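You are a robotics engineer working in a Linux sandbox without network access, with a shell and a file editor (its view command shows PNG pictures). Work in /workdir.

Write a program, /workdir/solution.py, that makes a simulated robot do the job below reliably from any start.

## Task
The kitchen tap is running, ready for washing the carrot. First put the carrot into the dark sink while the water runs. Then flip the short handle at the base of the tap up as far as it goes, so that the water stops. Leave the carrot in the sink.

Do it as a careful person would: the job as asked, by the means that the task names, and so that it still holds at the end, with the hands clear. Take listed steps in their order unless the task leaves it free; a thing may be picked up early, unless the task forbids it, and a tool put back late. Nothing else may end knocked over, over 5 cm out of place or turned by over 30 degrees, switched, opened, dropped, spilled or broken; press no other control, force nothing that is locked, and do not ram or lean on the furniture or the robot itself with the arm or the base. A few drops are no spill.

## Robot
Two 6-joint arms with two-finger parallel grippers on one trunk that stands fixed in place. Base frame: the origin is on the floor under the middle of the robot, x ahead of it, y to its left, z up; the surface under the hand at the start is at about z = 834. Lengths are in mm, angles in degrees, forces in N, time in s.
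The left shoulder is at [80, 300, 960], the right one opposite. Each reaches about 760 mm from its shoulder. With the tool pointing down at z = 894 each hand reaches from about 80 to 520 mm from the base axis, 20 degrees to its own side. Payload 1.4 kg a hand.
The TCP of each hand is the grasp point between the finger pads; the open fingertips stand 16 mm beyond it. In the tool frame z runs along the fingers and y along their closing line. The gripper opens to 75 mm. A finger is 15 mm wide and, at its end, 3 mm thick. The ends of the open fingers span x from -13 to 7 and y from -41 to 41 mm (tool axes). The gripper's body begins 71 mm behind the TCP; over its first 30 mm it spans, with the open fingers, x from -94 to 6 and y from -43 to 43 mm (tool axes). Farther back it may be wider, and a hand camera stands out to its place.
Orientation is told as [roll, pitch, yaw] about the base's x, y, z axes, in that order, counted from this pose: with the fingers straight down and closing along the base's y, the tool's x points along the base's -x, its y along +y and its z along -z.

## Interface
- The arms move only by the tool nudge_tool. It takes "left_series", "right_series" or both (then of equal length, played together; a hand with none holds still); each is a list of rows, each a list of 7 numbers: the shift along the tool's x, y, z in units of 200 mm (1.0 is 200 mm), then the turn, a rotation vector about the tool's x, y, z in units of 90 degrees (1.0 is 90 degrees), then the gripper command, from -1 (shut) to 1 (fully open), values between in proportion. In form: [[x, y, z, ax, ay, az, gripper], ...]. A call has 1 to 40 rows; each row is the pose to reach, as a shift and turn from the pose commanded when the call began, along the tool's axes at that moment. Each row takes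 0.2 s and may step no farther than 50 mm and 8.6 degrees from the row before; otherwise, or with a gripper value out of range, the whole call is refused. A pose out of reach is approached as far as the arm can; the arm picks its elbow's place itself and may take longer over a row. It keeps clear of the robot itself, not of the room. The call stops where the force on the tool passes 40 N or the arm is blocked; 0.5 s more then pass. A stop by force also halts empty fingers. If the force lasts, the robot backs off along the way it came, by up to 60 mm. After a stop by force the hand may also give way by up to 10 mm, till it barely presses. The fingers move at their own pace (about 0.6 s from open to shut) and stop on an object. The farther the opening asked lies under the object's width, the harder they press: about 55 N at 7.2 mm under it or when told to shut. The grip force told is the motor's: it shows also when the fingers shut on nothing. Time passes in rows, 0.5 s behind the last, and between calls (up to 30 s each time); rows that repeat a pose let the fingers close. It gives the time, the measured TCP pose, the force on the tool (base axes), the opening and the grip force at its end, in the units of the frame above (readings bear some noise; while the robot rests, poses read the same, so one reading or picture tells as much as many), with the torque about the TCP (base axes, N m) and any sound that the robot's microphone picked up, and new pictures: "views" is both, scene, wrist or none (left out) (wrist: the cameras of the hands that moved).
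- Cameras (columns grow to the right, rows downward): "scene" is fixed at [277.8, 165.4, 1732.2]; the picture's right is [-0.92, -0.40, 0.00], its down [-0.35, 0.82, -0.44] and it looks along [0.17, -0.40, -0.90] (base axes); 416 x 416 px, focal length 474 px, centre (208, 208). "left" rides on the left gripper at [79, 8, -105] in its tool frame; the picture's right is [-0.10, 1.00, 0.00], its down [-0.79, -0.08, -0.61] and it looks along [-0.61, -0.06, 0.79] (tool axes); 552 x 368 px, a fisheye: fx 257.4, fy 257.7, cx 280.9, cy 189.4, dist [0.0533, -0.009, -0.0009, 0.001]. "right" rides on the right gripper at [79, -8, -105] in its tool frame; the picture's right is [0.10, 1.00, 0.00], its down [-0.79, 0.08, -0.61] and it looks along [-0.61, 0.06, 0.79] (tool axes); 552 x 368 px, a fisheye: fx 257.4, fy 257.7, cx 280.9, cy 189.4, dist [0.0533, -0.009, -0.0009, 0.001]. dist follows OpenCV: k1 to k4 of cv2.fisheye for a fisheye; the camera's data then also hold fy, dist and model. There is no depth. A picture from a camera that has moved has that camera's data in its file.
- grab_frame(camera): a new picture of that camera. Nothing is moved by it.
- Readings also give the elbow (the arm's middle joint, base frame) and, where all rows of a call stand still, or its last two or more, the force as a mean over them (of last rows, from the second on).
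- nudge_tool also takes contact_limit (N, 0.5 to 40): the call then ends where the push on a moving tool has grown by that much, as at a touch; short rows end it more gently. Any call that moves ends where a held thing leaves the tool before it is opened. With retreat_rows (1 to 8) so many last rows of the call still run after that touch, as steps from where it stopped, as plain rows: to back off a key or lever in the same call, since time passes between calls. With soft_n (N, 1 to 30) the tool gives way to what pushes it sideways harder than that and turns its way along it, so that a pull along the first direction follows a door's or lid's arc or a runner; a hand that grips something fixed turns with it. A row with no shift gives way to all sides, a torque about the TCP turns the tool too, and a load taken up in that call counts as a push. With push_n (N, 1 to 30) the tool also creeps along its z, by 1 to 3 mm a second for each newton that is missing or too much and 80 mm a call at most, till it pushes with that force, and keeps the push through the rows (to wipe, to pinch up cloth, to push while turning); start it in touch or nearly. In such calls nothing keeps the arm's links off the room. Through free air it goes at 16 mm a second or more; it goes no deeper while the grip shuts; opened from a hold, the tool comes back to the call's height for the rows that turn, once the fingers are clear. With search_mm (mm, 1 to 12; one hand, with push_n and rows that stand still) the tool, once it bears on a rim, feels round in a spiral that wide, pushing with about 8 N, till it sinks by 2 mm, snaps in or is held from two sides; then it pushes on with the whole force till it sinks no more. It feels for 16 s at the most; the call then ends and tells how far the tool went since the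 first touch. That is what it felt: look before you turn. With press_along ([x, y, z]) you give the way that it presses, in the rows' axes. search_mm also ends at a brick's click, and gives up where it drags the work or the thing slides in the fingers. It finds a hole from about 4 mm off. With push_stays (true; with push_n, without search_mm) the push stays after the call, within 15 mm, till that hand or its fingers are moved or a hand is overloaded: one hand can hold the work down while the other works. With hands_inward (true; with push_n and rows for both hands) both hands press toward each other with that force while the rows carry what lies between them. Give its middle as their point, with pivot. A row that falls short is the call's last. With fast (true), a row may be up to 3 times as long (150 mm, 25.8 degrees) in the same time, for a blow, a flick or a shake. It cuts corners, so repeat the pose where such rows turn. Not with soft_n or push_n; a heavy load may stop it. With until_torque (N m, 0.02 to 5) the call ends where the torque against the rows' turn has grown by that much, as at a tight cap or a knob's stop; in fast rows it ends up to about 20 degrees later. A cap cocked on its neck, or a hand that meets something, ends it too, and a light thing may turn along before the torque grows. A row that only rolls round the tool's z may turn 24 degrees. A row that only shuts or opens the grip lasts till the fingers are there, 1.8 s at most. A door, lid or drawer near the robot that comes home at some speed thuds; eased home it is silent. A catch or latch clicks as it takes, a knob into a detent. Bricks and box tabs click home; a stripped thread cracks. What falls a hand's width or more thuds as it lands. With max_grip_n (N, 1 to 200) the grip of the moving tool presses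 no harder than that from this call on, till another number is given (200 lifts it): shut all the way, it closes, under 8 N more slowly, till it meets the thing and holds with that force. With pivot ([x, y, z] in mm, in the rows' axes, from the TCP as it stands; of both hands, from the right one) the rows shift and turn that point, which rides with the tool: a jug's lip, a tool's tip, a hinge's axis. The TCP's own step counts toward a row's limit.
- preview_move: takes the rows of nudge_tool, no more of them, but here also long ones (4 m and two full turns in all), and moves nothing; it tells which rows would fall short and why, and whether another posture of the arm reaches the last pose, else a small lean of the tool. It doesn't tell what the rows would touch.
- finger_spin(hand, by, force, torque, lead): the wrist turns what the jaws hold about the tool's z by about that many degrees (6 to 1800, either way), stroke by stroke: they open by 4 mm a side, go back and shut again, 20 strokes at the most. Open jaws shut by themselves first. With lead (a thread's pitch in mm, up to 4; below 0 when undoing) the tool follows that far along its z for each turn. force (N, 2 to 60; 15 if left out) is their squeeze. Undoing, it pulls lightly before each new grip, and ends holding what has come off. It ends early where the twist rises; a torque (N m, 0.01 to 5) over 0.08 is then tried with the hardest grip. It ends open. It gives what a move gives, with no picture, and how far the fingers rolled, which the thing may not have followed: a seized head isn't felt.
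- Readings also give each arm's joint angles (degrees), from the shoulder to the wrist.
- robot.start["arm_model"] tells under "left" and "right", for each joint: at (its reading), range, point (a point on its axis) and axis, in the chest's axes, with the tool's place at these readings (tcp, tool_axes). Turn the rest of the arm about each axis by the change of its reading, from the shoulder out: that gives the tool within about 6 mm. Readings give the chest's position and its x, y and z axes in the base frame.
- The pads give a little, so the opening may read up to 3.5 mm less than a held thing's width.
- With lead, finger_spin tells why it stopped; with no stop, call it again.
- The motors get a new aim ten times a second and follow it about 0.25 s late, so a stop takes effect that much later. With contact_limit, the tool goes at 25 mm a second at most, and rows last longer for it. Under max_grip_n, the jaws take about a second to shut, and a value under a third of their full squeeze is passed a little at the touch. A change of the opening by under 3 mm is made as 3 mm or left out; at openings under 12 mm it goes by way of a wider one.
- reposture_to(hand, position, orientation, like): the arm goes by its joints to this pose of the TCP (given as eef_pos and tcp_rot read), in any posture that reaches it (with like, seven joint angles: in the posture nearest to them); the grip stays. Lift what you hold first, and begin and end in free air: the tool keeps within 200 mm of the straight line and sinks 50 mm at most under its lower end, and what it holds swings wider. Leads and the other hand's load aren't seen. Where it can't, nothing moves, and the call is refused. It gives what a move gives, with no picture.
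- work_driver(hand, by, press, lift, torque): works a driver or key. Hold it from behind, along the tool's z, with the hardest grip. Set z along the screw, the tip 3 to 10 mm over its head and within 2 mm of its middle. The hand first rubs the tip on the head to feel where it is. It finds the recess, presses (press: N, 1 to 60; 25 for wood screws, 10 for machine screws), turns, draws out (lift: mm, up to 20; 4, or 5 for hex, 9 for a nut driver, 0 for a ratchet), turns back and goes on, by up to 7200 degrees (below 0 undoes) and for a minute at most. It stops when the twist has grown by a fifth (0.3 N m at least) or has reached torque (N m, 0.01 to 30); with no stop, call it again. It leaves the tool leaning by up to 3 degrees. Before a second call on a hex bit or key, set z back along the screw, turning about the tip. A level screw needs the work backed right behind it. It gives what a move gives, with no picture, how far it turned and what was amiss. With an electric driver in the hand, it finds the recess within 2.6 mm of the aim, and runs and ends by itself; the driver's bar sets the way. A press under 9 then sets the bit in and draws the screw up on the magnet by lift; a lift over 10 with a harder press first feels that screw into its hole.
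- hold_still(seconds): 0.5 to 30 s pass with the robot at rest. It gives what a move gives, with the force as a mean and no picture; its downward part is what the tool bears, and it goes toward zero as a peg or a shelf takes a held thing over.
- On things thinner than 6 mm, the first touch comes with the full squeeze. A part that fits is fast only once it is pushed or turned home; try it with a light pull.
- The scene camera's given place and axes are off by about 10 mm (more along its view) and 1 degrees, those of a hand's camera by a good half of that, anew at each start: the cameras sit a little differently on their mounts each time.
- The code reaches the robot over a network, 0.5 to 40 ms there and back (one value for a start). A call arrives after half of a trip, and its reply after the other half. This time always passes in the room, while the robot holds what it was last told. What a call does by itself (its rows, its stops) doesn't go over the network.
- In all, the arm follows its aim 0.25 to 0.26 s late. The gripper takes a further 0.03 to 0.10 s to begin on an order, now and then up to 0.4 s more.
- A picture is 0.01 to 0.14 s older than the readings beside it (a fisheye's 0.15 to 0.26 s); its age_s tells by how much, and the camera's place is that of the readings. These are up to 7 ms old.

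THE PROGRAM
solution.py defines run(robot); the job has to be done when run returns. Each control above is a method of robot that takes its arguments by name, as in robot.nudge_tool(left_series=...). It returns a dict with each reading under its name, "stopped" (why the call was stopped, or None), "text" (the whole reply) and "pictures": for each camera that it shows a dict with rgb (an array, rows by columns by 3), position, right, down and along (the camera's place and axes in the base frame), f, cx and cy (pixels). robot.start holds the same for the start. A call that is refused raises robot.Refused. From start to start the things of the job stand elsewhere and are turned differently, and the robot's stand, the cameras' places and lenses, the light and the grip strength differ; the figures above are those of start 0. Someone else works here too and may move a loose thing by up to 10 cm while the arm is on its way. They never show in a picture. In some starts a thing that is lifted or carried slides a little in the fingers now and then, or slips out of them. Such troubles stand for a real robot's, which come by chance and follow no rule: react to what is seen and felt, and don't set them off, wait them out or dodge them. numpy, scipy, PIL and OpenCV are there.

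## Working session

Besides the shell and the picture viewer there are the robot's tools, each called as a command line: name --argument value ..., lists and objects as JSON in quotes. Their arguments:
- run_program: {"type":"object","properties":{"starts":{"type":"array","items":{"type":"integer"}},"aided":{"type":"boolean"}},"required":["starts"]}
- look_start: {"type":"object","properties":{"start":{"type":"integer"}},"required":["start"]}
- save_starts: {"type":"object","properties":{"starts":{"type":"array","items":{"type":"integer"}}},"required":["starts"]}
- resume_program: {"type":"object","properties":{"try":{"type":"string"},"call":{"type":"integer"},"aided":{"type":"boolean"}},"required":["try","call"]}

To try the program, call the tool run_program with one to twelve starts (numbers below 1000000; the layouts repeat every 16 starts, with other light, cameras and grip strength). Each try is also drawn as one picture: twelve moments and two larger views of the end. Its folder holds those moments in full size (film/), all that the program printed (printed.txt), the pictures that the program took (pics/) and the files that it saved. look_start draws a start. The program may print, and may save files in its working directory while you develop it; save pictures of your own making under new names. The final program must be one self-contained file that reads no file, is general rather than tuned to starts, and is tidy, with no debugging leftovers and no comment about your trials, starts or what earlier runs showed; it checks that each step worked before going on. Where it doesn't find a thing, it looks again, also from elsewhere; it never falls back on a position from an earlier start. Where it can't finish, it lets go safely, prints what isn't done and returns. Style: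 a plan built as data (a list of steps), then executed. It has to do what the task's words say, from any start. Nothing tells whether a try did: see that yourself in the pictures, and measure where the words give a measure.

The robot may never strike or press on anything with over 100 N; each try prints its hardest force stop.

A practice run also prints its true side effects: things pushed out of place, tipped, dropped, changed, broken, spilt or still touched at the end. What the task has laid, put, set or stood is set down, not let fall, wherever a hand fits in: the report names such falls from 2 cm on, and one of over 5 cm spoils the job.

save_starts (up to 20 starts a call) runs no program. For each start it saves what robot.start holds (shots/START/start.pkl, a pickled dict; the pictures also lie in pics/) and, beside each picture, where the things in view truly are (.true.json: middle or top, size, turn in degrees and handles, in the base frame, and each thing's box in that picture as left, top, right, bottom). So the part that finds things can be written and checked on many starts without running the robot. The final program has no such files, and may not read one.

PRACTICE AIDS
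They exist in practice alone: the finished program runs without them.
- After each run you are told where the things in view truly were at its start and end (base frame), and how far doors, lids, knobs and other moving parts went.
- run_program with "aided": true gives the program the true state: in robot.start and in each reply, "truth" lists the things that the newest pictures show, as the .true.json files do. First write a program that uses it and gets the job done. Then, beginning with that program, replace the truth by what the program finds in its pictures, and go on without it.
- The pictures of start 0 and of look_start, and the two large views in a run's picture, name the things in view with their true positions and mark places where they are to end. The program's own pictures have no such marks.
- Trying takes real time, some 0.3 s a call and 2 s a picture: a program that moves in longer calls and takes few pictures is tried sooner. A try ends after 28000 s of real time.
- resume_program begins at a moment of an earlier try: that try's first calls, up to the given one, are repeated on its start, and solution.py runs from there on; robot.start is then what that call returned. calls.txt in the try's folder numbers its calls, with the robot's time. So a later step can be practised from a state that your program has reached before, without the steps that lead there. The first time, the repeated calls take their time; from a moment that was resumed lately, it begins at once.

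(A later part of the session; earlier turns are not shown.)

run_program --starts '[1,3,6,7]'

```text
start 1: the program ran to its end; ended at 127 s after 67 calls; force stops 0; side effects: none; picture: runs/008_start1/film.png
truly, at the start (base frame, mm): carrot middle [414.0, -204.0, 850.0], turned -122.0 degrees; sink top [574.0, 118.0, 661.0], turned -90.0 degrees; kitchen tap lever middle [722.0, 68.0, 883.0], turned to 35.0 degrees (shut 0.0, open 35.0); laundry soap bottle middle [515.0, 458.0, 916.0], turned -80.0 degrees; air freshener pot middle [535.0, 570.0, 990.0], turned -90.0 degrees; sink plug middle [650.0, -50.0, 676.0], turned -90.0 degrees; middle fridge door middle [359.0, -604.0, 834.0], turned to 0.0 degrees (shut 0.0, open 92.0); pothos plant middle [640.0, 588.0, 1116.0], turned -90.0 degrees; kitchen tap spout middle [698.0, 43.0, 1072.0], turned to 0.0 degrees (shut 0.0, open -45.0); left sink cabinet door middle [329.0, 331.0, 448.0], turned to 0.0 degrees (shut 0.0, open 90.0)
truly, at the end (base frame, mm): carrot middle [528.0, 4.0, 677.0], turned 95.0 degrees; sink top [574.0, 118.0, 661.0], turned -90.0 degrees; kitchen tap lever middle [727.0, 73.0, 902.0], turned to 1.0 degrees (shut 0.0, open 35.0); laundry soap bottle middle [515.0, 458.0, 916.0], turned -80.0 degrees; air freshener pot middle [535.0, 570.0, 990.0], turned -90.0 degrees; middle fridge door middle [359.0, -604.0, 834.0], turned to 0.0 degrees (shut 0.0, open 92.0)
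truly, parts that move: kitchen tap lever turns from 0 (shut) to 35 (open) degrees: 35 at the start, -0 to 35 on the way, 1 at the end; middle fridge door turns from 0 (shut) to 92 (open) degrees: 0 at the start, 0 to 0 on the way, 0 at the end; kitchen tap spout turns from 0 (shut) to -45 (open) degrees: 0 at the start, 0 to 0 on the way, 0 at the end; left sink cabinet door turns from 0 (shut) to 90 (open) degrees: 0 at the start, 0 to 0 on the way, 0 at the end; right sink cabinet door turns from 0 (shut) to 90 (open) degrees: 0 at the start, 0 to 0 on the way, 0 at the end
lever -10.6 [ 0.1 -1.6  0.6 -0.4  0.2 -0. ]
      l t97 n2 at [126.4 -80.7 897.4] q [-20.  68.  77. -55.  24.  88.] F [ 4.5 -1.5 -3.4] w 56.1 clr 29  
  lever -4.7 [ 0.2 -1.7  1.  -1.5  0.4  0.4]
      l t98 n2 at [127.3 -78.4 907.1] q [-20.  66.  77. -55.  24.  83.] F [ 2.5 -1.  -3.5] w 56.1 clr 29  
  lever 2.8 [ 0.2 -2.2  1.2 -0.8  0.6  0.1]
      l t99 n3 at [127.  -78.4 905.9] q [-19.  65.  78. -52.  24.  76.] F [ 3.3 -1.4 -5.2] w 56.1 clr 28  
  lever 3.1 [ 0.5 -2.8  0.8 -0.9  0.7 -0.1]
      l t100 n2 at [127.7 -77.4 912. ] q [-19.  64.  78. -51.  25.  75.] F [ 4.2 -2.1 -4.5] w 56.1 clr 29  
  lever 7.4 [ 0.7 -2.5  0.3 -2.   0.5 -0.2]
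      l t101 n2 at [129.8 -75.6 916.2] q [-19.  63.  77. -51.  25.  71.] F [-2.5 -1.3 -3.2] w 56.1 clr 29  
  lever 11.2 [ 0.8 -2.7  0.  -2.2  0.   0.1]
      l t102 n2 at [132.2 -72.6 926.7] q [-18.  62.  77. -50.  25.  67.] F [-2.1 -0.6 -3.7] w 56.1 clr 31  
  lever 19.2 [ 0.9 -2.4 -0.5 -1.7 -0.1  0.2]
      l t103 n3 at [138.2 -67.6 936. ] q [-17.  61.  75. -47.  26.  59.] F [-2.4 -0.1 -0.4] w 56.1 clr 32  
  lever 28.2 [ 1.  -2.3 -0.5 -1.6 -0.3  0.3]
      l t104 n4 at [146.  -60.9 943.5] q [-16.  61.  72. -44.  27.  50.] F [-4.  -0.4 -3.1] w 56.1 clr 28  
  lever 37.5 [ 1.  -2.5 -0.1 -1.3 -0.2  0.3]
      l t106 n4 at [148.  -58.9 940.2] q [-15.  61.  69. -39.  29.  41.] F [-4.4 -2.5 -2.8] w 56.1 clr 21  
  lever 38.5 [ 1.4 -2.4 -0.2 -3.  -0.9  0.1]
      l t107 n2 at [148.3 -58.1 939.7] q [-15.  61.  69. -38.  29.  40.] F [-5.2 -2.  -3.1] w 56.3 clr 20  
  lever 38.8 [ 1.9 -2.3 -0.5 -4.7 -1.5  0.1]
      l t108 n2 at [148.2 -57.8 939.6] q [-15.  61.  69. -39.  29.  40.] F [-6.7 -1.8 -1.4] w 56.5 clr 20  
  lever 38.8 [ 2.3 -2.2 -1.  -6.  -2.2  0.3]
      l t110 n9 at [142.4 -66.7 938.4] q [-17.  61.  73. -45.  27.  51.] F [1.4 0.4 1.7] w 56.1 clr 26  
      l t112 n5 at [ 96.8 -29.4 914.7] q [-14.  53.  94. -56.  28.  51.] F [ 6.1 -1.4 -2.1] w 56.1 clr 46  
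      l t112 n2 at [ 97.9 -25.1 939.6] q [-14.  51.  94. -56.  30.  51.] F [ 4.4 -0.9 -3.6] w 56.1 clr 50  
== see the water stopped
      l t118 n13 at [-51.3  79.6 979.1] q [-8. 18. 93. 26. 15. 16.] F [-3.5  0.6 -4.1] w 56.1 clr 132  
    localise #9 True 161 182 chi 1.4 [-0.1 -1.   0.1] off [ 0.3  0.  -0.4 -1.   0.1 -0.4]
    lever_lift -> 34.50
    stream_brightness -> 0.01
== clear the left hand
      l t127 n14 at [-359.2  179.1  984.1] q [  0. -25. 122.  71.   1.   0.] F [ 2.7 -1.7  2.3] w 56.1 clr 191  
The carrot lies in the sink and the tap is shut.

start 3: the program ran to its end; ended at 136 s after 73 calls; force stops 0; side effects: none; picture: runs/008_start3/film.png
truly, at the start (base frame, mm): carrot middle [380.0, -249.0, 850.0], turned -42.0 degrees; sink top [574.0, 118.0, 661.0], turned -90.0 degrees; kitchen tap lever middle [722.0, 68.0, 883.0], turned to 35.0 degrees (shut 0.0, open 35.0); laundry soap bottle middle [515.0, 458.0, 916.0], turned -80.0 degrees; air freshener pot middle [535.0, 570.0, 990.0], turned -90.0 degrees; sink plug middle [650.0, -50.0, 676.0], turned -90.0 degrees; middle fridge door middle [359.0, -604.0, 834.0], turned to 0.0 degrees (shut 0.0, open 92.0); pothos plant middle [640.0, 588.0, 1116.0], turned -90.0 degrees; kitchen tap spout middle [698.0, 43.0, 1072.0], turned to 0.0 degrees (shut 0.0, open -45.0); left sink cabinet door middle [329.0, 331.0, 448.0], turned to 0.0 degrees (shut 0.0, open 90.0)
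truly, at the end (base frame, mm): carrot middle [539.0, 65.0, 677.0], turned 95.0 degrees; sink top [574.0, 118.0, 661.0], turned -90.0 degrees; kitchen tap lever middle [727.0, 73.0, 902.0], turned to 0.9 degrees (shut 0.0, open 35.0); laundry soap bottle middle [515.0, 458.0, 916.0], turned -80.0 degrees; air freshener pot middle [535.0, 570.0, 990.0], turned -90.0 degrees; middle fridge door middle [359.0, -604.0, 834.0], turned to 0.0 degrees (shut 0.0, open 92.0)
truly, parts that move: kitchen tap lever turns from 0 (shut) to 35 (open) degrees: 35 at the start, -0 to 35 on the way, 0.9 at the end; middle fridge door turns from 0 (shut) to 92 (open) degrees: 0 at the start, 0 to 0 on the way, 0 at the end; kitchen tap spout turns from 0 (shut) to -45 (open) degrees: 0 at the start, 0 to 0 on the way, 0 at the end; left sink cabinet door turns from 0 (shut) to 90 (open) degrees: 0 at the start, 0 to 0 on the way, 0 at the end; right sink cabinet door turns from 0 (shut) to 90 (open) degrees: 0 at the start, 0 to 0 on the way, 0 at the end
.0 [ 0.1 -1.3  0.8  0.5  0.3  0.1]
      l t107 n2 at [125.7 -79.3 900.2] q [-20.  64.  84. -58.  23.  84.] F [ 4.7 -2.5 -4.2] w 56.0 clr 29  
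  lever -2.0 [ 0.3 -1.9  0.6  0.5  0.4 -0.3]
      l t108 n2 at [126.8 -78.7 906.2] q [-20.  62.  84. -56.  24.  80.] F [ 3.3 -2.6 -4.8] w 56.0 clr 29  
  lever 2.6 [ 0.3 -2.   0.4 -0.2  0.2 -0.5]
      l t108 n2 at [127.6 -76.8 905.5] q [-20.  62.  84. -55.  24.  75.] F [ 7.  -2.5 -6. ] w 56.0 clr 29  
  lever 3.1 [ 0.4 -2.6  0.1 -0.4  0.1 -0.3]
      l t110 n2 at [128.2 -76.7 911.9] q [-20.  61.  84. -54.  24.  75.] F [ 3.1 -1.4 -5.1] w 56.0 clr 29  
  lever 7.5 [ 0.6 -2.3 -0.3 -1.6  0.1 -0.4]
      l t110 n2 at [130.1 -75.1 916.7] q [-19.  60.  83. -54.  24.  70.] F [-5.9  1.  -2.1] w 56.0 clr 29  
  lever 11.7 [ 0.7 -2.6 -0.6 -1.5 -0.2 -0. ]
      l t111 n2 at [133.7 -72.2 929.4] q [-19.  59.  83. -53.  25.  67.] F [ 0.6 -1.8 -4.6] w 56.0 clr 31  
  lever 21.3 [ 0.8 -2.4 -0.7 -1.1 -0.2 -0.3]
      l t113 n4 at [140.7 -66.5 937.8] q [-18.  58.  80. -49.  26.  57.] F [-7.7  1.3 -1.1] w 56.0 clr 31  
  lever 30.4 [ 0.9 -2.5 -0.3 -1.  -0.4 -0.2]
      l t114 n4 at [146.2 -59.9 945.3] q [-17.  57.  78. -46.  27.  48.] F [-0.9 -0.3 -3.8] w 56.0 clr 27  
  lever 39.1 [ 0.9 -2.4 -0.2 -1.  -0.7 -0.2]
      l t115 n4 at [147.2 -58.7 940.2] q [-16.  57.  76. -42.  28.  39.] F [-2.9 -1.7 -3. ] w 56.3 clr 21  
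  lever 38.5 [ 1.5 -2.  -1.  -2.4 -1.1 -0.2]
      l t116 n2 at [147.7 -58.1 940.2] q [-16.  57.  76. -41.  29.  39.] F [-1.1 -2.1 -1.6] w 56.3 clr 20  
  lever 38.9 [ 1.9 -1.8 -1.2 -4.7 -2.2  0.3]
      l t117 n2 at [148.3 -57.9 940.1] q [-15.  57.  76. -42.  29.  39.] F [-12.5  -0.2  -0.6] w 56.3 clr 20  
  lever 39.1 [ 2.2 -1.8 -1.5 -5.9 -3.3  0.4]
      l t120 n9 at [142.7 -66.1 937. ] q [-17.  58.  79. -48.  26.  51.] F [ 3.  -1.3  0.7] w 56.0 clr 25  
      l t121 n5 at [ 96.3 -30.4 915.3] q [-15.  51.  99. -58.  28.  51.] F [ 5.9 -2.5 -3.4] w 56.0 clr 47  
      l t122 n2 at [ 99.2 -23.3 936.9] q [-14.  49.  99. -58.  29.  51.] F [ 1.9 -0.6 -3. ] w 56.0 clr 48  
== see the water stopped
      l t128 n13 at [-52.   80.6 978.8] q [-9. 14. 98. 25. 15. 16.] F [-2.3  1.  -3.1] w 56.0 clr 132  
    localise #9 True 162 180 chi 1.2 [-0.3 -0.7  0. ] off [ 0.4  0.3 -0.3  2.7  0.2 -1.4]
    lever_lift -> 35.00
    stream_brightness -> 0.01
== clear the left hand
      l t136 n13 at [-343.3  177.7  982.4] q [ -1. -25. 122.  72.   0.  -1.] F [ 2.  -1.8  3. ] w 56.0 clr 179  
The carrot lies in the sink and the tap is shut.

start 6: the program ran to its end; ended at 126 s after 69 calls; force stops 0; side effects: none; picture: runs/008_start6/film.png
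truly, at the start (base frame, mm): carrot middle [516.0, -216.0, 850.0], turned -8.0 degrees; sink top [524.0, 68.0, 661.0], turned -90.0 degrees; kitchen tap lever middle [672.0, 18.0, 883.0], turned to 35.0 degrees (shut 0.0, open 35.0); laundry soap bottle middle [465.0, 408.0, 916.0], turned -80.0 degrees; air freshener pot middle [485.0, 520.0, 990.0], turned -90.0 degrees; middle fridge door middle [309.0, -654.0, 834.0], turned to 0.0 degrees (shut 0.0, open 92.0); pothos plant middle [590.0, 538.0, 1116.0], turned -90.0 degrees; sink plug middle [600.0, -100.0, 676.0], turned -90.0 degrees; kitchen tap spout middle [648.0, -7.0, 1072.0], turned to 0.0 degrees (shut 0.0, open -45.0)
truly, at the end (base frame, mm): carrot middle [472.0, 2.0, 677.0], turned 90.0 degrees; sink top [524.0, 68.0, 661.0], turned -90.0 degrees; kitchen tap lever middle [678.0, 23.0, 903.0], turned to 0.2 degrees (shut 0.0, open 35.0); laundry soap bottle middle [465.0, 408.0, 916.0], turned -80.0 degrees; air freshener pot middle [485.0, 520.0, 990.0], turned -90.0 degrees; middle fridge door middle [309.0, -654.0, 834.0], turned to 0.0 degrees (shut 0.0, open 92.0)
truly, parts that move: kitchen tap lever turns from 0 (shut) to 35 (open) degrees: 35 at the start, -0 to 35 on the way, 0.2 at the end; middle fridge door turns from 0 (shut) to 92 (open) degrees: 0 at the start, 0 to 0 on the way, 0 at the end; kitchen tap spout turns from 0 (shut) to -45 (open) degrees: 0 at the start, 0 to 0 on the way, 0 at the end; right sink cabinet door turns from 0 (shut) to 90 (open) degrees: 0 at the start, 0 to 0 on the way, 0 at the end; left sink cabinet door turns from 0 (shut) to 90 (open) degrees: 0 at the start, 0 to 0 on the way, 0 at the end
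 -9.3 [ 0.1 -1.7  0.7 -0.2  0.3 -0.6]
      l t97 n2 at [126.2 -79.9 899.9] q [-27.  64.  85. -60.  17.  87.] F [ 1.7 -1.8 -0.5] w 56.0 clr 30  
  lever -2.7 [ 0.2 -1.8  0.8 -0.6  0.5  0. ]
      l t98 n3 at [126.8 -78.1 904.9] q [-27.  62.  86. -58.  17.  82.] F [ 3.8 -1.8 -4.5] w 56.0 clr 29  
  lever 1.5 [ 0.3 -2.2  0.7 -0.7  0.8 -0.7]
      l t99 n2 at [127.8 -76.3 907.4] q [-27.  60.  86. -56.  17.  77.] F [ 4.7 -2.6 -4. ] w 56.1 clr 30  
  lever 4.1 [ 0.5 -2.3  0.3 -1.6  1.1 -0.9]
      l t100 n2 at [128.8 -75.8 914.7] q [-26.  60.  86. -56.  18.  74.] F [ 4.6 -1.3 -3.1] w 56.1 clr 30  
  lever 9.6 [ 0.5 -2.2 -0.  -2.   0.8 -0.7]
      l t100 n2 at [131.  -72.7 921.3] q [-26.  58.  86. -55.  18.  69.] F [-0.5 -0.6 -3.4] w 56.1 clr 31  
  lever 15.4 [ 0.6 -2.2 -0.6 -1.7  1.  -0.8]
      l t102 n3 at [134.9 -70.8 928.2] q [-25.  57.  85. -53.  19.  63.] F [ 3.3 -2.4 -6.1] w 56.1 clr 31  
  lever 21.6 [ 0.7 -2.3 -0.7 -1.5  0.4 -0.6]
      l t103 n3 at [139.  -67.1 935.9] q [-24.  56.  84. -52.  19.  57.] F [-0.1 -1.  -4.1] w 56.1 clr 30  
  lever 28.7 [ 0.9 -2.4 -0.8 -1.   0.4 -0.8]
      l t104 n3 at [144.7 -60.8 944. ] q [-23.  55.  83. -49.  20.  50.] F [-1.3 -0.7 -4. ] w 56.1 clr 29  
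  lever 37.5 [ 1.  -2.2 -0.9 -1.   0.4 -0.6]
      l t105 n4 at [146.2 -59.7 939.5] q [-22.  55.  81. -46.  22.  41.] F [-0.7 -1.9 -4.5] w 56.2 clr 22  
  lever 37.2 [ 1.5 -2.3 -1.4 -1.5 -0.5 -0.6]
      l t106 n2 at [146.7 -59.6 939.4] q [-22.  55.  81. -45.  23.  41.] F [-3.4 -1.2 -4.1] w 56.3 clr 22  
  lever 37.4 [ 1.9 -2.4 -1.6 -2.6 -1.8 -0.3]
      l t107 n2 at [147.2 -59.1 939.8] q [-22.  55.  81. -45.  23.  41.] F [-2.2 -2.7 -6. ] w 56.5 clr 22  
  lever 37.9 [ 2.2 -2.5 -1.7 -4.  -2.9  0. ]
      l t110 n9 at [141.6 -67.1 935.8] q [-24.  56.  83. -50.  19.  52.] F [1.6 0.3 1.4] w 56.0 clr 26  
      l t111 n5 at [ 95.  -28.4 914.5] q [-22.  49. 103. -60.  20.  52.] F [ 4.5 -2.8 -2.7] w 56.0 clr 48  
      l t112 n2 at [ 96.7 -26.  935.1] q [-22.  47. 103. -61.  21.  52.] F [ 1.2 -1.3 -1.2] w 56.0 clr 50  
== see the water stopped
      l t117 n13 at [-50.2  81.  981.2] q [-17.  10. 103.  23.  10.  10.] F [ 5.2 -1.2 -0.9] w 56.0 clr 129  
    localise #9 True 170 189 chi 0.9 [-0.4 -0.2  0.3] off [ 0.1  0.2 -0.7 -2.1  0.6  1.1]
    lever_lift -> 34.50
    stream_brightness -> 0.00
== clear the left hand
      l t126 n13 at [-316.7  230.1  984.9] q [ -1. -25. 122.  72.   0.  -1.] F [ 1.5 -1.6  2.7] w 56.0 clr 141  
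The carrot lies in the sink and the tap is shut.

start 7: the program ran to its end; ended at 129 s after 73 calls; force stops 0; side effects: none; picture: runs/008_start7/film.png
truly, at the start (base frame, mm): carrot middle [443.0, -375.0, 850.0], turned -13.0 degrees; sink top [524.0, 18.0, 661.0], turned -90.0 degrees; kitchen tap lever middle [672.0, -32.0, 883.0], turned to 35.0 degrees (shut 0.0, open 35.0); laundry soap bottle middle [465.0, 358.0, 916.0], turned -80.0 degrees; air freshener pot middle [485.0, 470.0, 990.0], turned -90.0 degrees; sink plug middle [600.0, -150.0, 676.0], turned -90.0 degrees; pothos plant middle [590.0, 488.0, 1116.0], turned -90.0 degrees; kitchen tap spout middle [648.0, -57.0, 1072.0], turned to 0.0 degrees (shut 0.0, open -45.0); middle fridge door middle [309.0, -704.0, 834.0], turned to 0.0 degrees (shut 0.0, open 92.0); chiller drawer middle [493.0, -689.0, 750.0], slid to 0.0 (shut 0.0, open 271.0); left sink cabinet door middle [279.0, 231.0, 448.0], turned to 0.0 degrees (shut 0.0, open 90.0)
truly, at the end (base frame, mm): carrot middle [520.0, -79.0, 677.0], turned 75.0 degrees; sink top [524.0, 18.0, 661.0], turned -90.0 degrees; kitchen tap lever middle [678.0, -27.0, 902.0], turned to 0.7 degrees (shut 0.0, open 35.0); laundry soap bottle middle [465.0, 358.0, 916.0], turned -80.0 degrees; air freshener pot middle [485.0, 470.0, 990.0], turned -90.0 degrees; pothos plant middle [590.0, 488.0, 1116.0], turned -90.0 degrees
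truly, parts that move: kitchen tap lever turns from 0 (shut) to 35 (open) degrees: 35 at the start, -0 to 35 on the way, 0.7 at the end; kitchen tap spout turns from 0 (shut) to -45 (open) degrees: 0 at the start, 0 to 0 on the way, 0 at the end; middle fridge door turns from 0 (shut) to 92 (open) degrees: 0 at the start, 0 to 0 on the way, 0 at the end; chiller drawer slides from 0 (shut) to 271 (open) mm: 0 at the start, 0 to 0 on the way, 0 at the end; left sink cabinet door turns from 0 (shut) to 90 (open) degrees: 0 at the start, 0 to 0 on the way, 0 at the end; right sink cabinet door turns from 0 (shut) to 90 (open) degrees: 0 at the start, 0 to 0 on the way, 0 at the end
.5 [ 0.2 -1.7  0.5 -0.3  0.5 -0.6]
      l t99 n2 at [127.  -78.7 895.6] q [-32.  64.  83. -58.  12.  87.] F [-1.   0.8  0.1] w 56.0 clr 31  
  lever -5.7 [ 0.1 -2.1  0.8 -1.   0.6  0.2]
      l t100 n2 at [126.2 -80.8 907.7] q [-32.  63.  84. -58.  12.  85.] F [ 3.3 -1.7 -2.9] w 56.0 clr 28  
  lever 2.9 [ 0.3 -2.3  1.1 -0.8  0.9 -0.8]
      l t101 n4 at [127.5 -77.1 906.9] q [-31.  61.  84. -55.  12.  75.] F [ 4.7 -3.4 -4.6] w 56.0 clr 29  
  lever 4.0 [ 0.5 -2.7  0.8 -1.5  0.9 -0.4]
      l t102 n2 at [128.1 -77.3 912.7] q [-31.  60.  84. -54.  13.  75.] F [ 1.5 -2.7 -2.6] w 56.0 clr 29  
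  lever 8.0 [ 0.7 -2.7  0.6 -2.3  0.7 -0.7]
      l t103 n2 at [129.7 -75.2 917.1] q [-31.  59.  84. -54.  13.  70.] F [ 0.2 -2.  -4. ] w 56.0 clr 29  
  lever 11.9 [ 1.  -3.   0.2 -2.   0.6 -0.5]
      l t104 n2 at [132.4 -72.1 928.8] q [-30.  58.  84. -53.  13.  67.] F [-1.3  0.2 -4.3] w 56.0 clr 31  
  lever 20.8 [ 1.  -2.6 -0.3 -1.7  0.2 -0.6]
      l t105 n4 at [138.8 -66.7 936.8] q [-29.  57.  83. -51.  14.  58.] F [-3.  -1.3 -5.1] w 56.0 clr 31  
  lever 29.3 [ 1.1 -2.5 -0.4 -1.4 -0.1 -0.6]
      l t107 n4 at [145.6 -60.4 943.5] q [-28.  56.  81. -48.  15.  49.] F [-5.4  1.2 -1.4] w 56.0 clr 28  
  lever 37.8 [ 1.3 -2.5 -0.3 -1.3  0.3 -0.3]
      l t108 n4 at [147.2 -58.6 940.2] q [-27.  55.  80. -45.  17.  41.] F [-1.9 -2.4 -3.9] w 56.3 clr 22  
  lever 38.3 [ 1.7 -2.7 -0.6 -1.8 -0.5 -0.2]
      l t109 n2 at [147.5 -58.3 940.5] q [-27.  55.  80. -44.  18.  40.] F [-1.5 -3.2 -6.1] w 56.3 clr 21  
  lever 38.7 [ 2.1 -2.8 -0.9 -2.5 -1.4 -0.3]
      l t110 n2 at [148.2 -57.9 939.7] q [-27.  55.  79. -43.  18.  40.] F [-1.6 -2.5 -2.8] w 56.6 clr 20  
  lever 38.7 [ 2.4 -3.  -0.9 -4.  -2.9 -0. ]
      l t112 n9 at [141.6 -68.1 935. ] q [-29.  57.  81. -49.  14.  51.] F [0.6 0.3 2. ] w 56.0 clr 25  
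      l t114 n5 at [ 96.  -29.4 913.8] q [-28.  49. 102. -59.  15.  52.] F [ 6.1 -4.  -3.9] w 56.0 clr 47  
      l t115 n2 at [ 96.7 -27.6 936. ] q [-27.  47. 102. -60.  16.  51.] F [-0.3 -0.2  0.1] w 56.0 clr 51  
== see the water stopped
      l t120 n13 at [-50.7  81.7 977. ] q [-24.  10. 103.  22.   5.   4.] F [ 0.3 -0.8 -2.9] w 56.0 clr 130  
    localise #10 True 170 192 chi 0.6 [-0.3 -0.2  0.2] off [-0.2 -0.2 -0.4  2.2 -2.2  3.2]
    lever_lift -> 35.50
    stream_brightness -> 0.01
== clear the left hand
      l t129 n13 at [-299.3  271.5  983.5] q [ -1. -25. 122.  72.   0.  -0.] F [ 2.4 -2.9  2.5] w 56.0 clr 122  
The carrot lies in the sink and the tap is shut.
```

```bash
cd /workdir && for s in 3 7; do echo "#### $s"; sed -n '/== find the carrot/,/== draw the right/p' runs/008_start$s/printed.txt | cut -c1-150; done; grep -h -A14 "== reach under" runs/008_start1/printed.txt | cut -c1-150 | head -12; grep -h -E "Could|calibrate (T|F)|stream|lever_lift" runs/008*/printed.txt | tr '\n' ' '
```

```text
#### 3
== find the carrot
      r t18 n6 at [-190.  -278.   992.3] q [26. 17. 82. 69.  6. 26.] F [ 2.8  3.  -0.7] w 74.9 clr 87  
    localise #1 True 145 164 chi 2.0 [-1.1 17.3 -0.6] off [-0.8  0.2  0.1  1.2  0.5 -0.8]
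    find_carrot -> Carrot([-170.  -387.   848.3] yaw -44 m0.13 s1.00)
== line up with the carrot
    choose_grasp -> [p[-177.2 -378.4  856.4] x[ 6.2 -6.6  4.3] z[ 2.2 -3.9 -9. ]] 66.00
      r t28 n23 at [-188.8 -353.8  913.1] q [  30.   11.  117.   52.   26. -101.] F [ 3.3  3.1 -0.2] w 74.9 clr 43  
    localise #2 True 39 52 chi 0.5 [ 1.1  0.1 -0.1] off [-0.7  0.1  0.   1.5  0.5 -0.7]
    find_carrot -> Carrot([-170.3 -385.3  848.3] yaw -44 m0.05 s1.00)
    choose_grasp -> [p[-177.4 -377.2  856.3] x[ 6.3 -6.5  4.2] z[ 2.2 -3.7 -9. ]] 66.00
      r t32 n1 at [-189.1 -356.3  911.7] q [  30.   10.  118.   52.   26. -103.] F [2.1 3.7 0.5] w 66.1 clr 42  
== take the carrot
      r t34 n3 at [-180.6 -369.7  878.7] q [  27.   13.  124.   41.   26. -106.] F [-0.4  0.3  3. ] w 66.1 clr 27 {'contact_limit': 25} 
      r t36 n2 at [-178.2 -378.4  855.9] q [  25.   16.  126.   36.   25. -109.] F [-2.8  0.3  1.4] w 66.1 clr 17 {'contact_limit': 25} 
      r t38 n1 at [-177.3 -377.8  854.6] q [  25.   16.  125.   36.   25. -109.] F [ 0.4 -0.4  2.1] w 26.2 clr 18 {'max_grip_n': 30.0} 
      r t40 n5 at [-189.9 -365.2  886.2] q [  28.   12.  121.   48.   24. -106.] F [ 0.4 -2.1 -2.9] w 26.2 clr 25  
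    find_held_carrot -> [p[5.5 0.2 9.8] x[ 9.7 -0.7  2.3] z[ 2.3  1.  -9.7]]
== carry it into the sink
    choose_release -> [p[-40.9 -31.2 685.1] x[-2.2  9.5  2.4] z[ 1.4  2.7 -9.5]]
      r t51 n40 at [-37.3 -29.1 768.5] q [ 34.  71.  46.  43.  -5. 104.] F [-12.2  -8.3   1.3] w 26.2 clr 36  
      r t52 n2 at [-37.3 -28.2 730.9] q [ 33.  78.  40.  45.  -7. 112.] F [-8.4 -6.4  1.2] w 26.2 clr 35  
    find_held_carrot -> [p[ 5.6  1.3 10.6] x[ 9.9 -1.1  1.1] z[ 1.2  0.9 -9.9]]
    choose_release -> [p[-42.5 -38.1 684.1] x[-2.2  9.5  2. ] z[ 1.4  2.4 -9.6]]
== set it down
      r t55 n5 at [-41.8 -36.5 696.6] q [ 33.  82.  39.  44.  -7. 112.] F [-13.8  -8.4   3.4] w 26.2 clr 28  
      r t56 n3 at [-38.8 -33.9 695.7] q [ 33.  83.  38.  44.  -8. 112.] F [-8.  -5.9  3.9] w 26.2 clr 30  
      r t57 n3 at [-36.3 -31.7 692.4] q [ 33.  84.  37.  43.  -8. 112.] F [-11.7  -7.5   5. ] w 26.2 clr 32  
      r t58 n3 at [-35.4 -31.  687.8] q [ 33.  85.  36.  43.  -8. 112.] F [-2.1 -1.3  3.7] w 25.9 clr 31  
      r t60 n3 at [-33.  -28.8 685.5] q [ 33.  86.  35.  42.  -8. 112.] F [-6.7 -4.1  4.7] w 25.9 clr 30  
      r t61 n3 at [-29.4 -26.3 684.7] q [ 33.  87.  33.  42.  -9. 112.] F [-6.6 -4.3  7.1] w 25.9 clr 29  
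      r t62 n3 at [-25.  -21.9 684.2] q [ 33.  89.  31.  41.  -9. 112.] F [-5.6 -4.   7.7] w 25.9 clr 28  
      r t64 n1 at [-20.1 -18.4 689.9] q [ 33.  88.  31.  40.  -9. 113.] F [ 0.   0.2 -0.1] w 50.0 clr 27  
      r t65 n4 at [-54.5 -54.7 697.4] q [ 31.  72.  64.  25. -11. 111.] F [ 3.8  3.3 -2.6] w 50.0 clr 10  
      r t66 n4 at [-31.7 -42.3 745.1] q [ 31.  71.  53.  35.  -9. 111.] F [-8.8 -4.1  0. ] w 50.0 clr 17  
== see it in the sink
      r t67 n1 at [-31.6 -41.9 746.7] q [ 31.  71.  53.  36.  -9. 111.] F [-2.8 -2.3 -1.2] w 74.9 clr 9  
    find_carrot -> Carrot([-33.7 -17.9 675.3] yaw 94 m0.07 s1.00)
== draw the right arm back
#### 7
== find the carrot
      r t18 n6 at [-193.5 -277.7  997.7] q [  8.  -1. 101.  66.   2.   8.] F [-2.  -0.1 -3.2] w 74.9 clr 102  
    localise #1 True 159 180 chi 1.5 [10.9  6.8  2.9] off [-0.2  0.1 -0.  -1.4 -0.5 -1.1]
    find_carrot -> Carrot([ -61.2 -395.9  848.3] yaw -14 m0.08 s1.00)
== line up with the carrot
    choose_grasp -> [p[ -74.1 -391.3  856.4] x[-9.9  0.  -1. ] z[ 1.  -1.8 -9.8]] 44.00
      r t26 n8 at [ -79.5 -382.8  921.5] q [-5. 31. 79. 63. 10. -5.] F [-7.9  0.9 -2.4] w 74.9 clr 9  
    localise #2 True 69 85 chi 0.8 [1.  1.  0.2] off [ 0.  -0.1 -0.1 -1.3 -0.6 -0.7]
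    find_carrot -> Carrot([ -58.1 -397.4  848.3] yaw -14 m0.06 s1.00)
    choose_grasp -> [p[ -75.2 -391.9  856.6] x[-9.9 -0.  -1.6] z[ 1.6 -1.9 -9.7]] 44.00
      r t29 n1 at [ -83.3 -380.8  908.2] q [-5. 29. 85. 57. 10. -5.] F [ 4.1  0.  -0.1] w 44.2 clr 26  
== take the carrot
      r t32 n3 at [ -74.2 -386.9  882.5] q [-5. 30. 90. 49. 10. -5.] F [0.2 0.9 1.5] w 44.2 clr 20 {'contact_limit': 25} 
      r t33 n2 at [ -75.9 -391.9  856.6] q [-6. 33. 91. 46. 10. -6.] F [1.5 0.5 2. ] w 44.2 clr 15 {'contact_limit': 25} 
      r t34 n1 at [ -76.2 -393.3  855.1] q [-6. 33. 91. 46. 10. -6.] F [-5.7  0.8  1. ] w 23.7 clr 18 {'max_grip_n': 30.0} 
      r t36 n5 at [ -87.7 -387.1  886.2] q [-6. 30. 88. 54. 10. -6.] F [ 0.4 -1.7 -2.6] w 23.7 clr 24  
    find_held_carrot -> [p[-9.7 -0.9  9.4] x[-9.8 -1.  -1.7] z[ 1.9 -1.7 -9.7]]
== carry it into the sink
    choose_release -> [p[-19.  -88.2 685.4] x[-3.1 -9.4  1.2] z[ 1.9 -1.8 -9.7]]
      r t45 n28 at [-12.8 -86.4 732.5] q [ 35.  79.  36.  61.  16. -38.] F [-6.8 -4.4  1.5] w 22.4 clr 41  
    find_held_carrot -> [p[-13.3  -1.5  10.6] x[-9.5 -0.5 -3. ] z[ 3.  -1.9 -9.3]]
    choose_release -> [p[ -5.1 -89.4 687.6] x[-1.9 -9.6  2.1] z[ 2.8 -2.6 -9.2]]
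      r t49 n2 at [ -3.7 -90.5 720. ] q [ 36.  79.  41.  55.  21. -45.] F [1.7 0.9 0.2] w 22.4 clr 34  
    find_held_carrot -> [p[-13.7  -1.4  12.1] x[-9.7 -0.4 -2.5] z[ 2.6 -1.9 -9.5]]
    choose_release -> [p[-14.1 -91.4 688.8] x[-2.7 -9.5  1.7] z[ 2.2 -2.3 -9.5]]
== set it down
      r t52 n3 at [ -7.8 -88.6 709.1] q [ 36.  82.  37.  57.  20. -41.] F [ 7.4  5.  -1. ] w 22.7 clr 37  
      r t53 n2 at [ -9.7 -90.2 699.4] q [ 36.  84.  35.  58.  20. -41.] F [-6.5 -4.6  1.6] w 22.4 clr 36  
      r t54 n2 at [ -9.3 -89.8 692.4] q [ 36.  85.  34.  57.  20. -41.] F [-2.3 -3.   2.3] w 22.4 clr 36  
      r t55 n2 at [ -8.7 -89.9 688.3] q [ 36.  86.  33.  57.  20. -41.] F [-7.3 -5.1  5.5] w 22.4 clr 36  
      r t56 n2 at [ -7.7 -89.2 688.1] q [ 36.  87.  31.  58.  20. -41.] F [-8.  -5.4  7.1] w 22.4 clr 37  
      r t56 n2 at [ -5.6 -88.1 687.5] q [ 36.  88.  30.  58.  21. -41.] F [-3.8 -3.   7.7] w 22.4 clr 38  
      r t57 n1 at [  1.6 -88.7 688.7] q [ 36.  88.  31.  56.  21. -41.] F [2.4 1.9 7.5] w 49.3 clr 36  
      r t59 n5 at [-26.1 -81.6 709.6] q [ 37.  81.  39.  59.  20. -39.] F [ 3.3  1.9 -2.5] w 49.6 clr 31  
      r t60 n3 at [-20.1 -73.7 739. ] q [ 38.  78.  39.  60.  20. -39.] F [ 7.8  4.4 -3.7] w 49.6 clr 39  
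== see it in the sink
      r t62 n1 at [-19.3 -73.5 739.2] q [ 38.  78.  39.  60.  21. -39.] F [1.3 2.2 0. ] w 74.6 clr 39  
    find_carrot -> Carrot([  2.5 -64.1 675.3] yaw 75 m0.09 s1.00)
== draw the right arm back
== reach under the lever
      l t81 n1 at [-50.5  86.9 986.1] q [-7. 16. 94. 25. 15. 15.] F [-5.1 -0.2 -1.6] w 56.1 clr 129  
      l t87 n18 at [ 75.9 -31.1 894.1] q [-16.  59.  99. -69.  28.  86.] F [-4.3  1.5  3.4] w 56.1 clr 18  
    localise #8 True 54 72 chi 1.6 [ 1.2  0.5 -2.3] off [ 0.3  0.1 -0.3 -1.   0.1 -0.4]
      l t91 n2 at [ 88.4 -46.2 898.1] q [-17.  61.  94. -67.  27.  86.] F [-4.2  1.5  3. ] w 56.1 clr 16  
      l t92 n1 at [ 89.8 -45.3 891.4] q [-17.  62.  94. -67.  26.  86.] F [-6.6  0.9  2.3] w 56.1 clr 13  
      l t94 n3 at [115.4 -69.6 893.8] q [-19.  66.  82. -60.  25.  86.] F [-6.2  1.4  3.6] w 56.1 clr 24 {'contact_limit': 25} 
      l t95 n1 at [125.5 -80.5 893.3] q [-20.  68.  77. -56.  24.  86.] F [-9.6  4.6  4.6] w 56.1 clr 29 {'contact_limit': 25} 
== lift the lever
      l t96 n2 at [126.  -80.1 888. ] q [-20.  68.  77. -55.  24.  85.] F [ 2.6 -0.4 -2.7] w 56.1 clr 28  
  lever -10.6 [ 0.1 -1.6  0.6 -0.4  0.2 -0. ]
      l t97 n2 at [126.4 -80.7 897.4] q [-20.  68.  77. -55.  24.  88.] F [ 4.5 -1.5 -3.4] w 56.1 clr 29  
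    calibrate True 0.84 [-2.5  2.8  5.9]     calibrate True 0.88 [ 1.8 -0.3  9.7]     lever_lift -> 0.00     stream_brightness -> 0.96     lever_lift -> 34.50     stream_brightness -> 0.01     calibrate True 0.95 [ 0.7  0.5 -2.4]     calibrate True 0.93 [-4.7 -4.8  0.4]     lever_lift -> 0.50     stream_brightness -> 1.05     lever_lift -> 35.00     stream_brightness -> 0.01     calibrate True 0.94 [-5.1  0.7 -4.6]     calibrate True 0.97 [ 3.6  0.  -7.2]     lever_lift -> 0.50     stream_brightness -> 1.13     lever_lift -> 34.50     stream_brightness -> 0.00     calibrate True 0.89 [-1.4 -0.7 -2.4]     calibrate True 0.93 [ 8.3 -0.7  0.7]     lever_lift -> 0.50     stream_brightness -> 1.02     lever_lift -> 35.50     stream_brightness -> 0.01 
```

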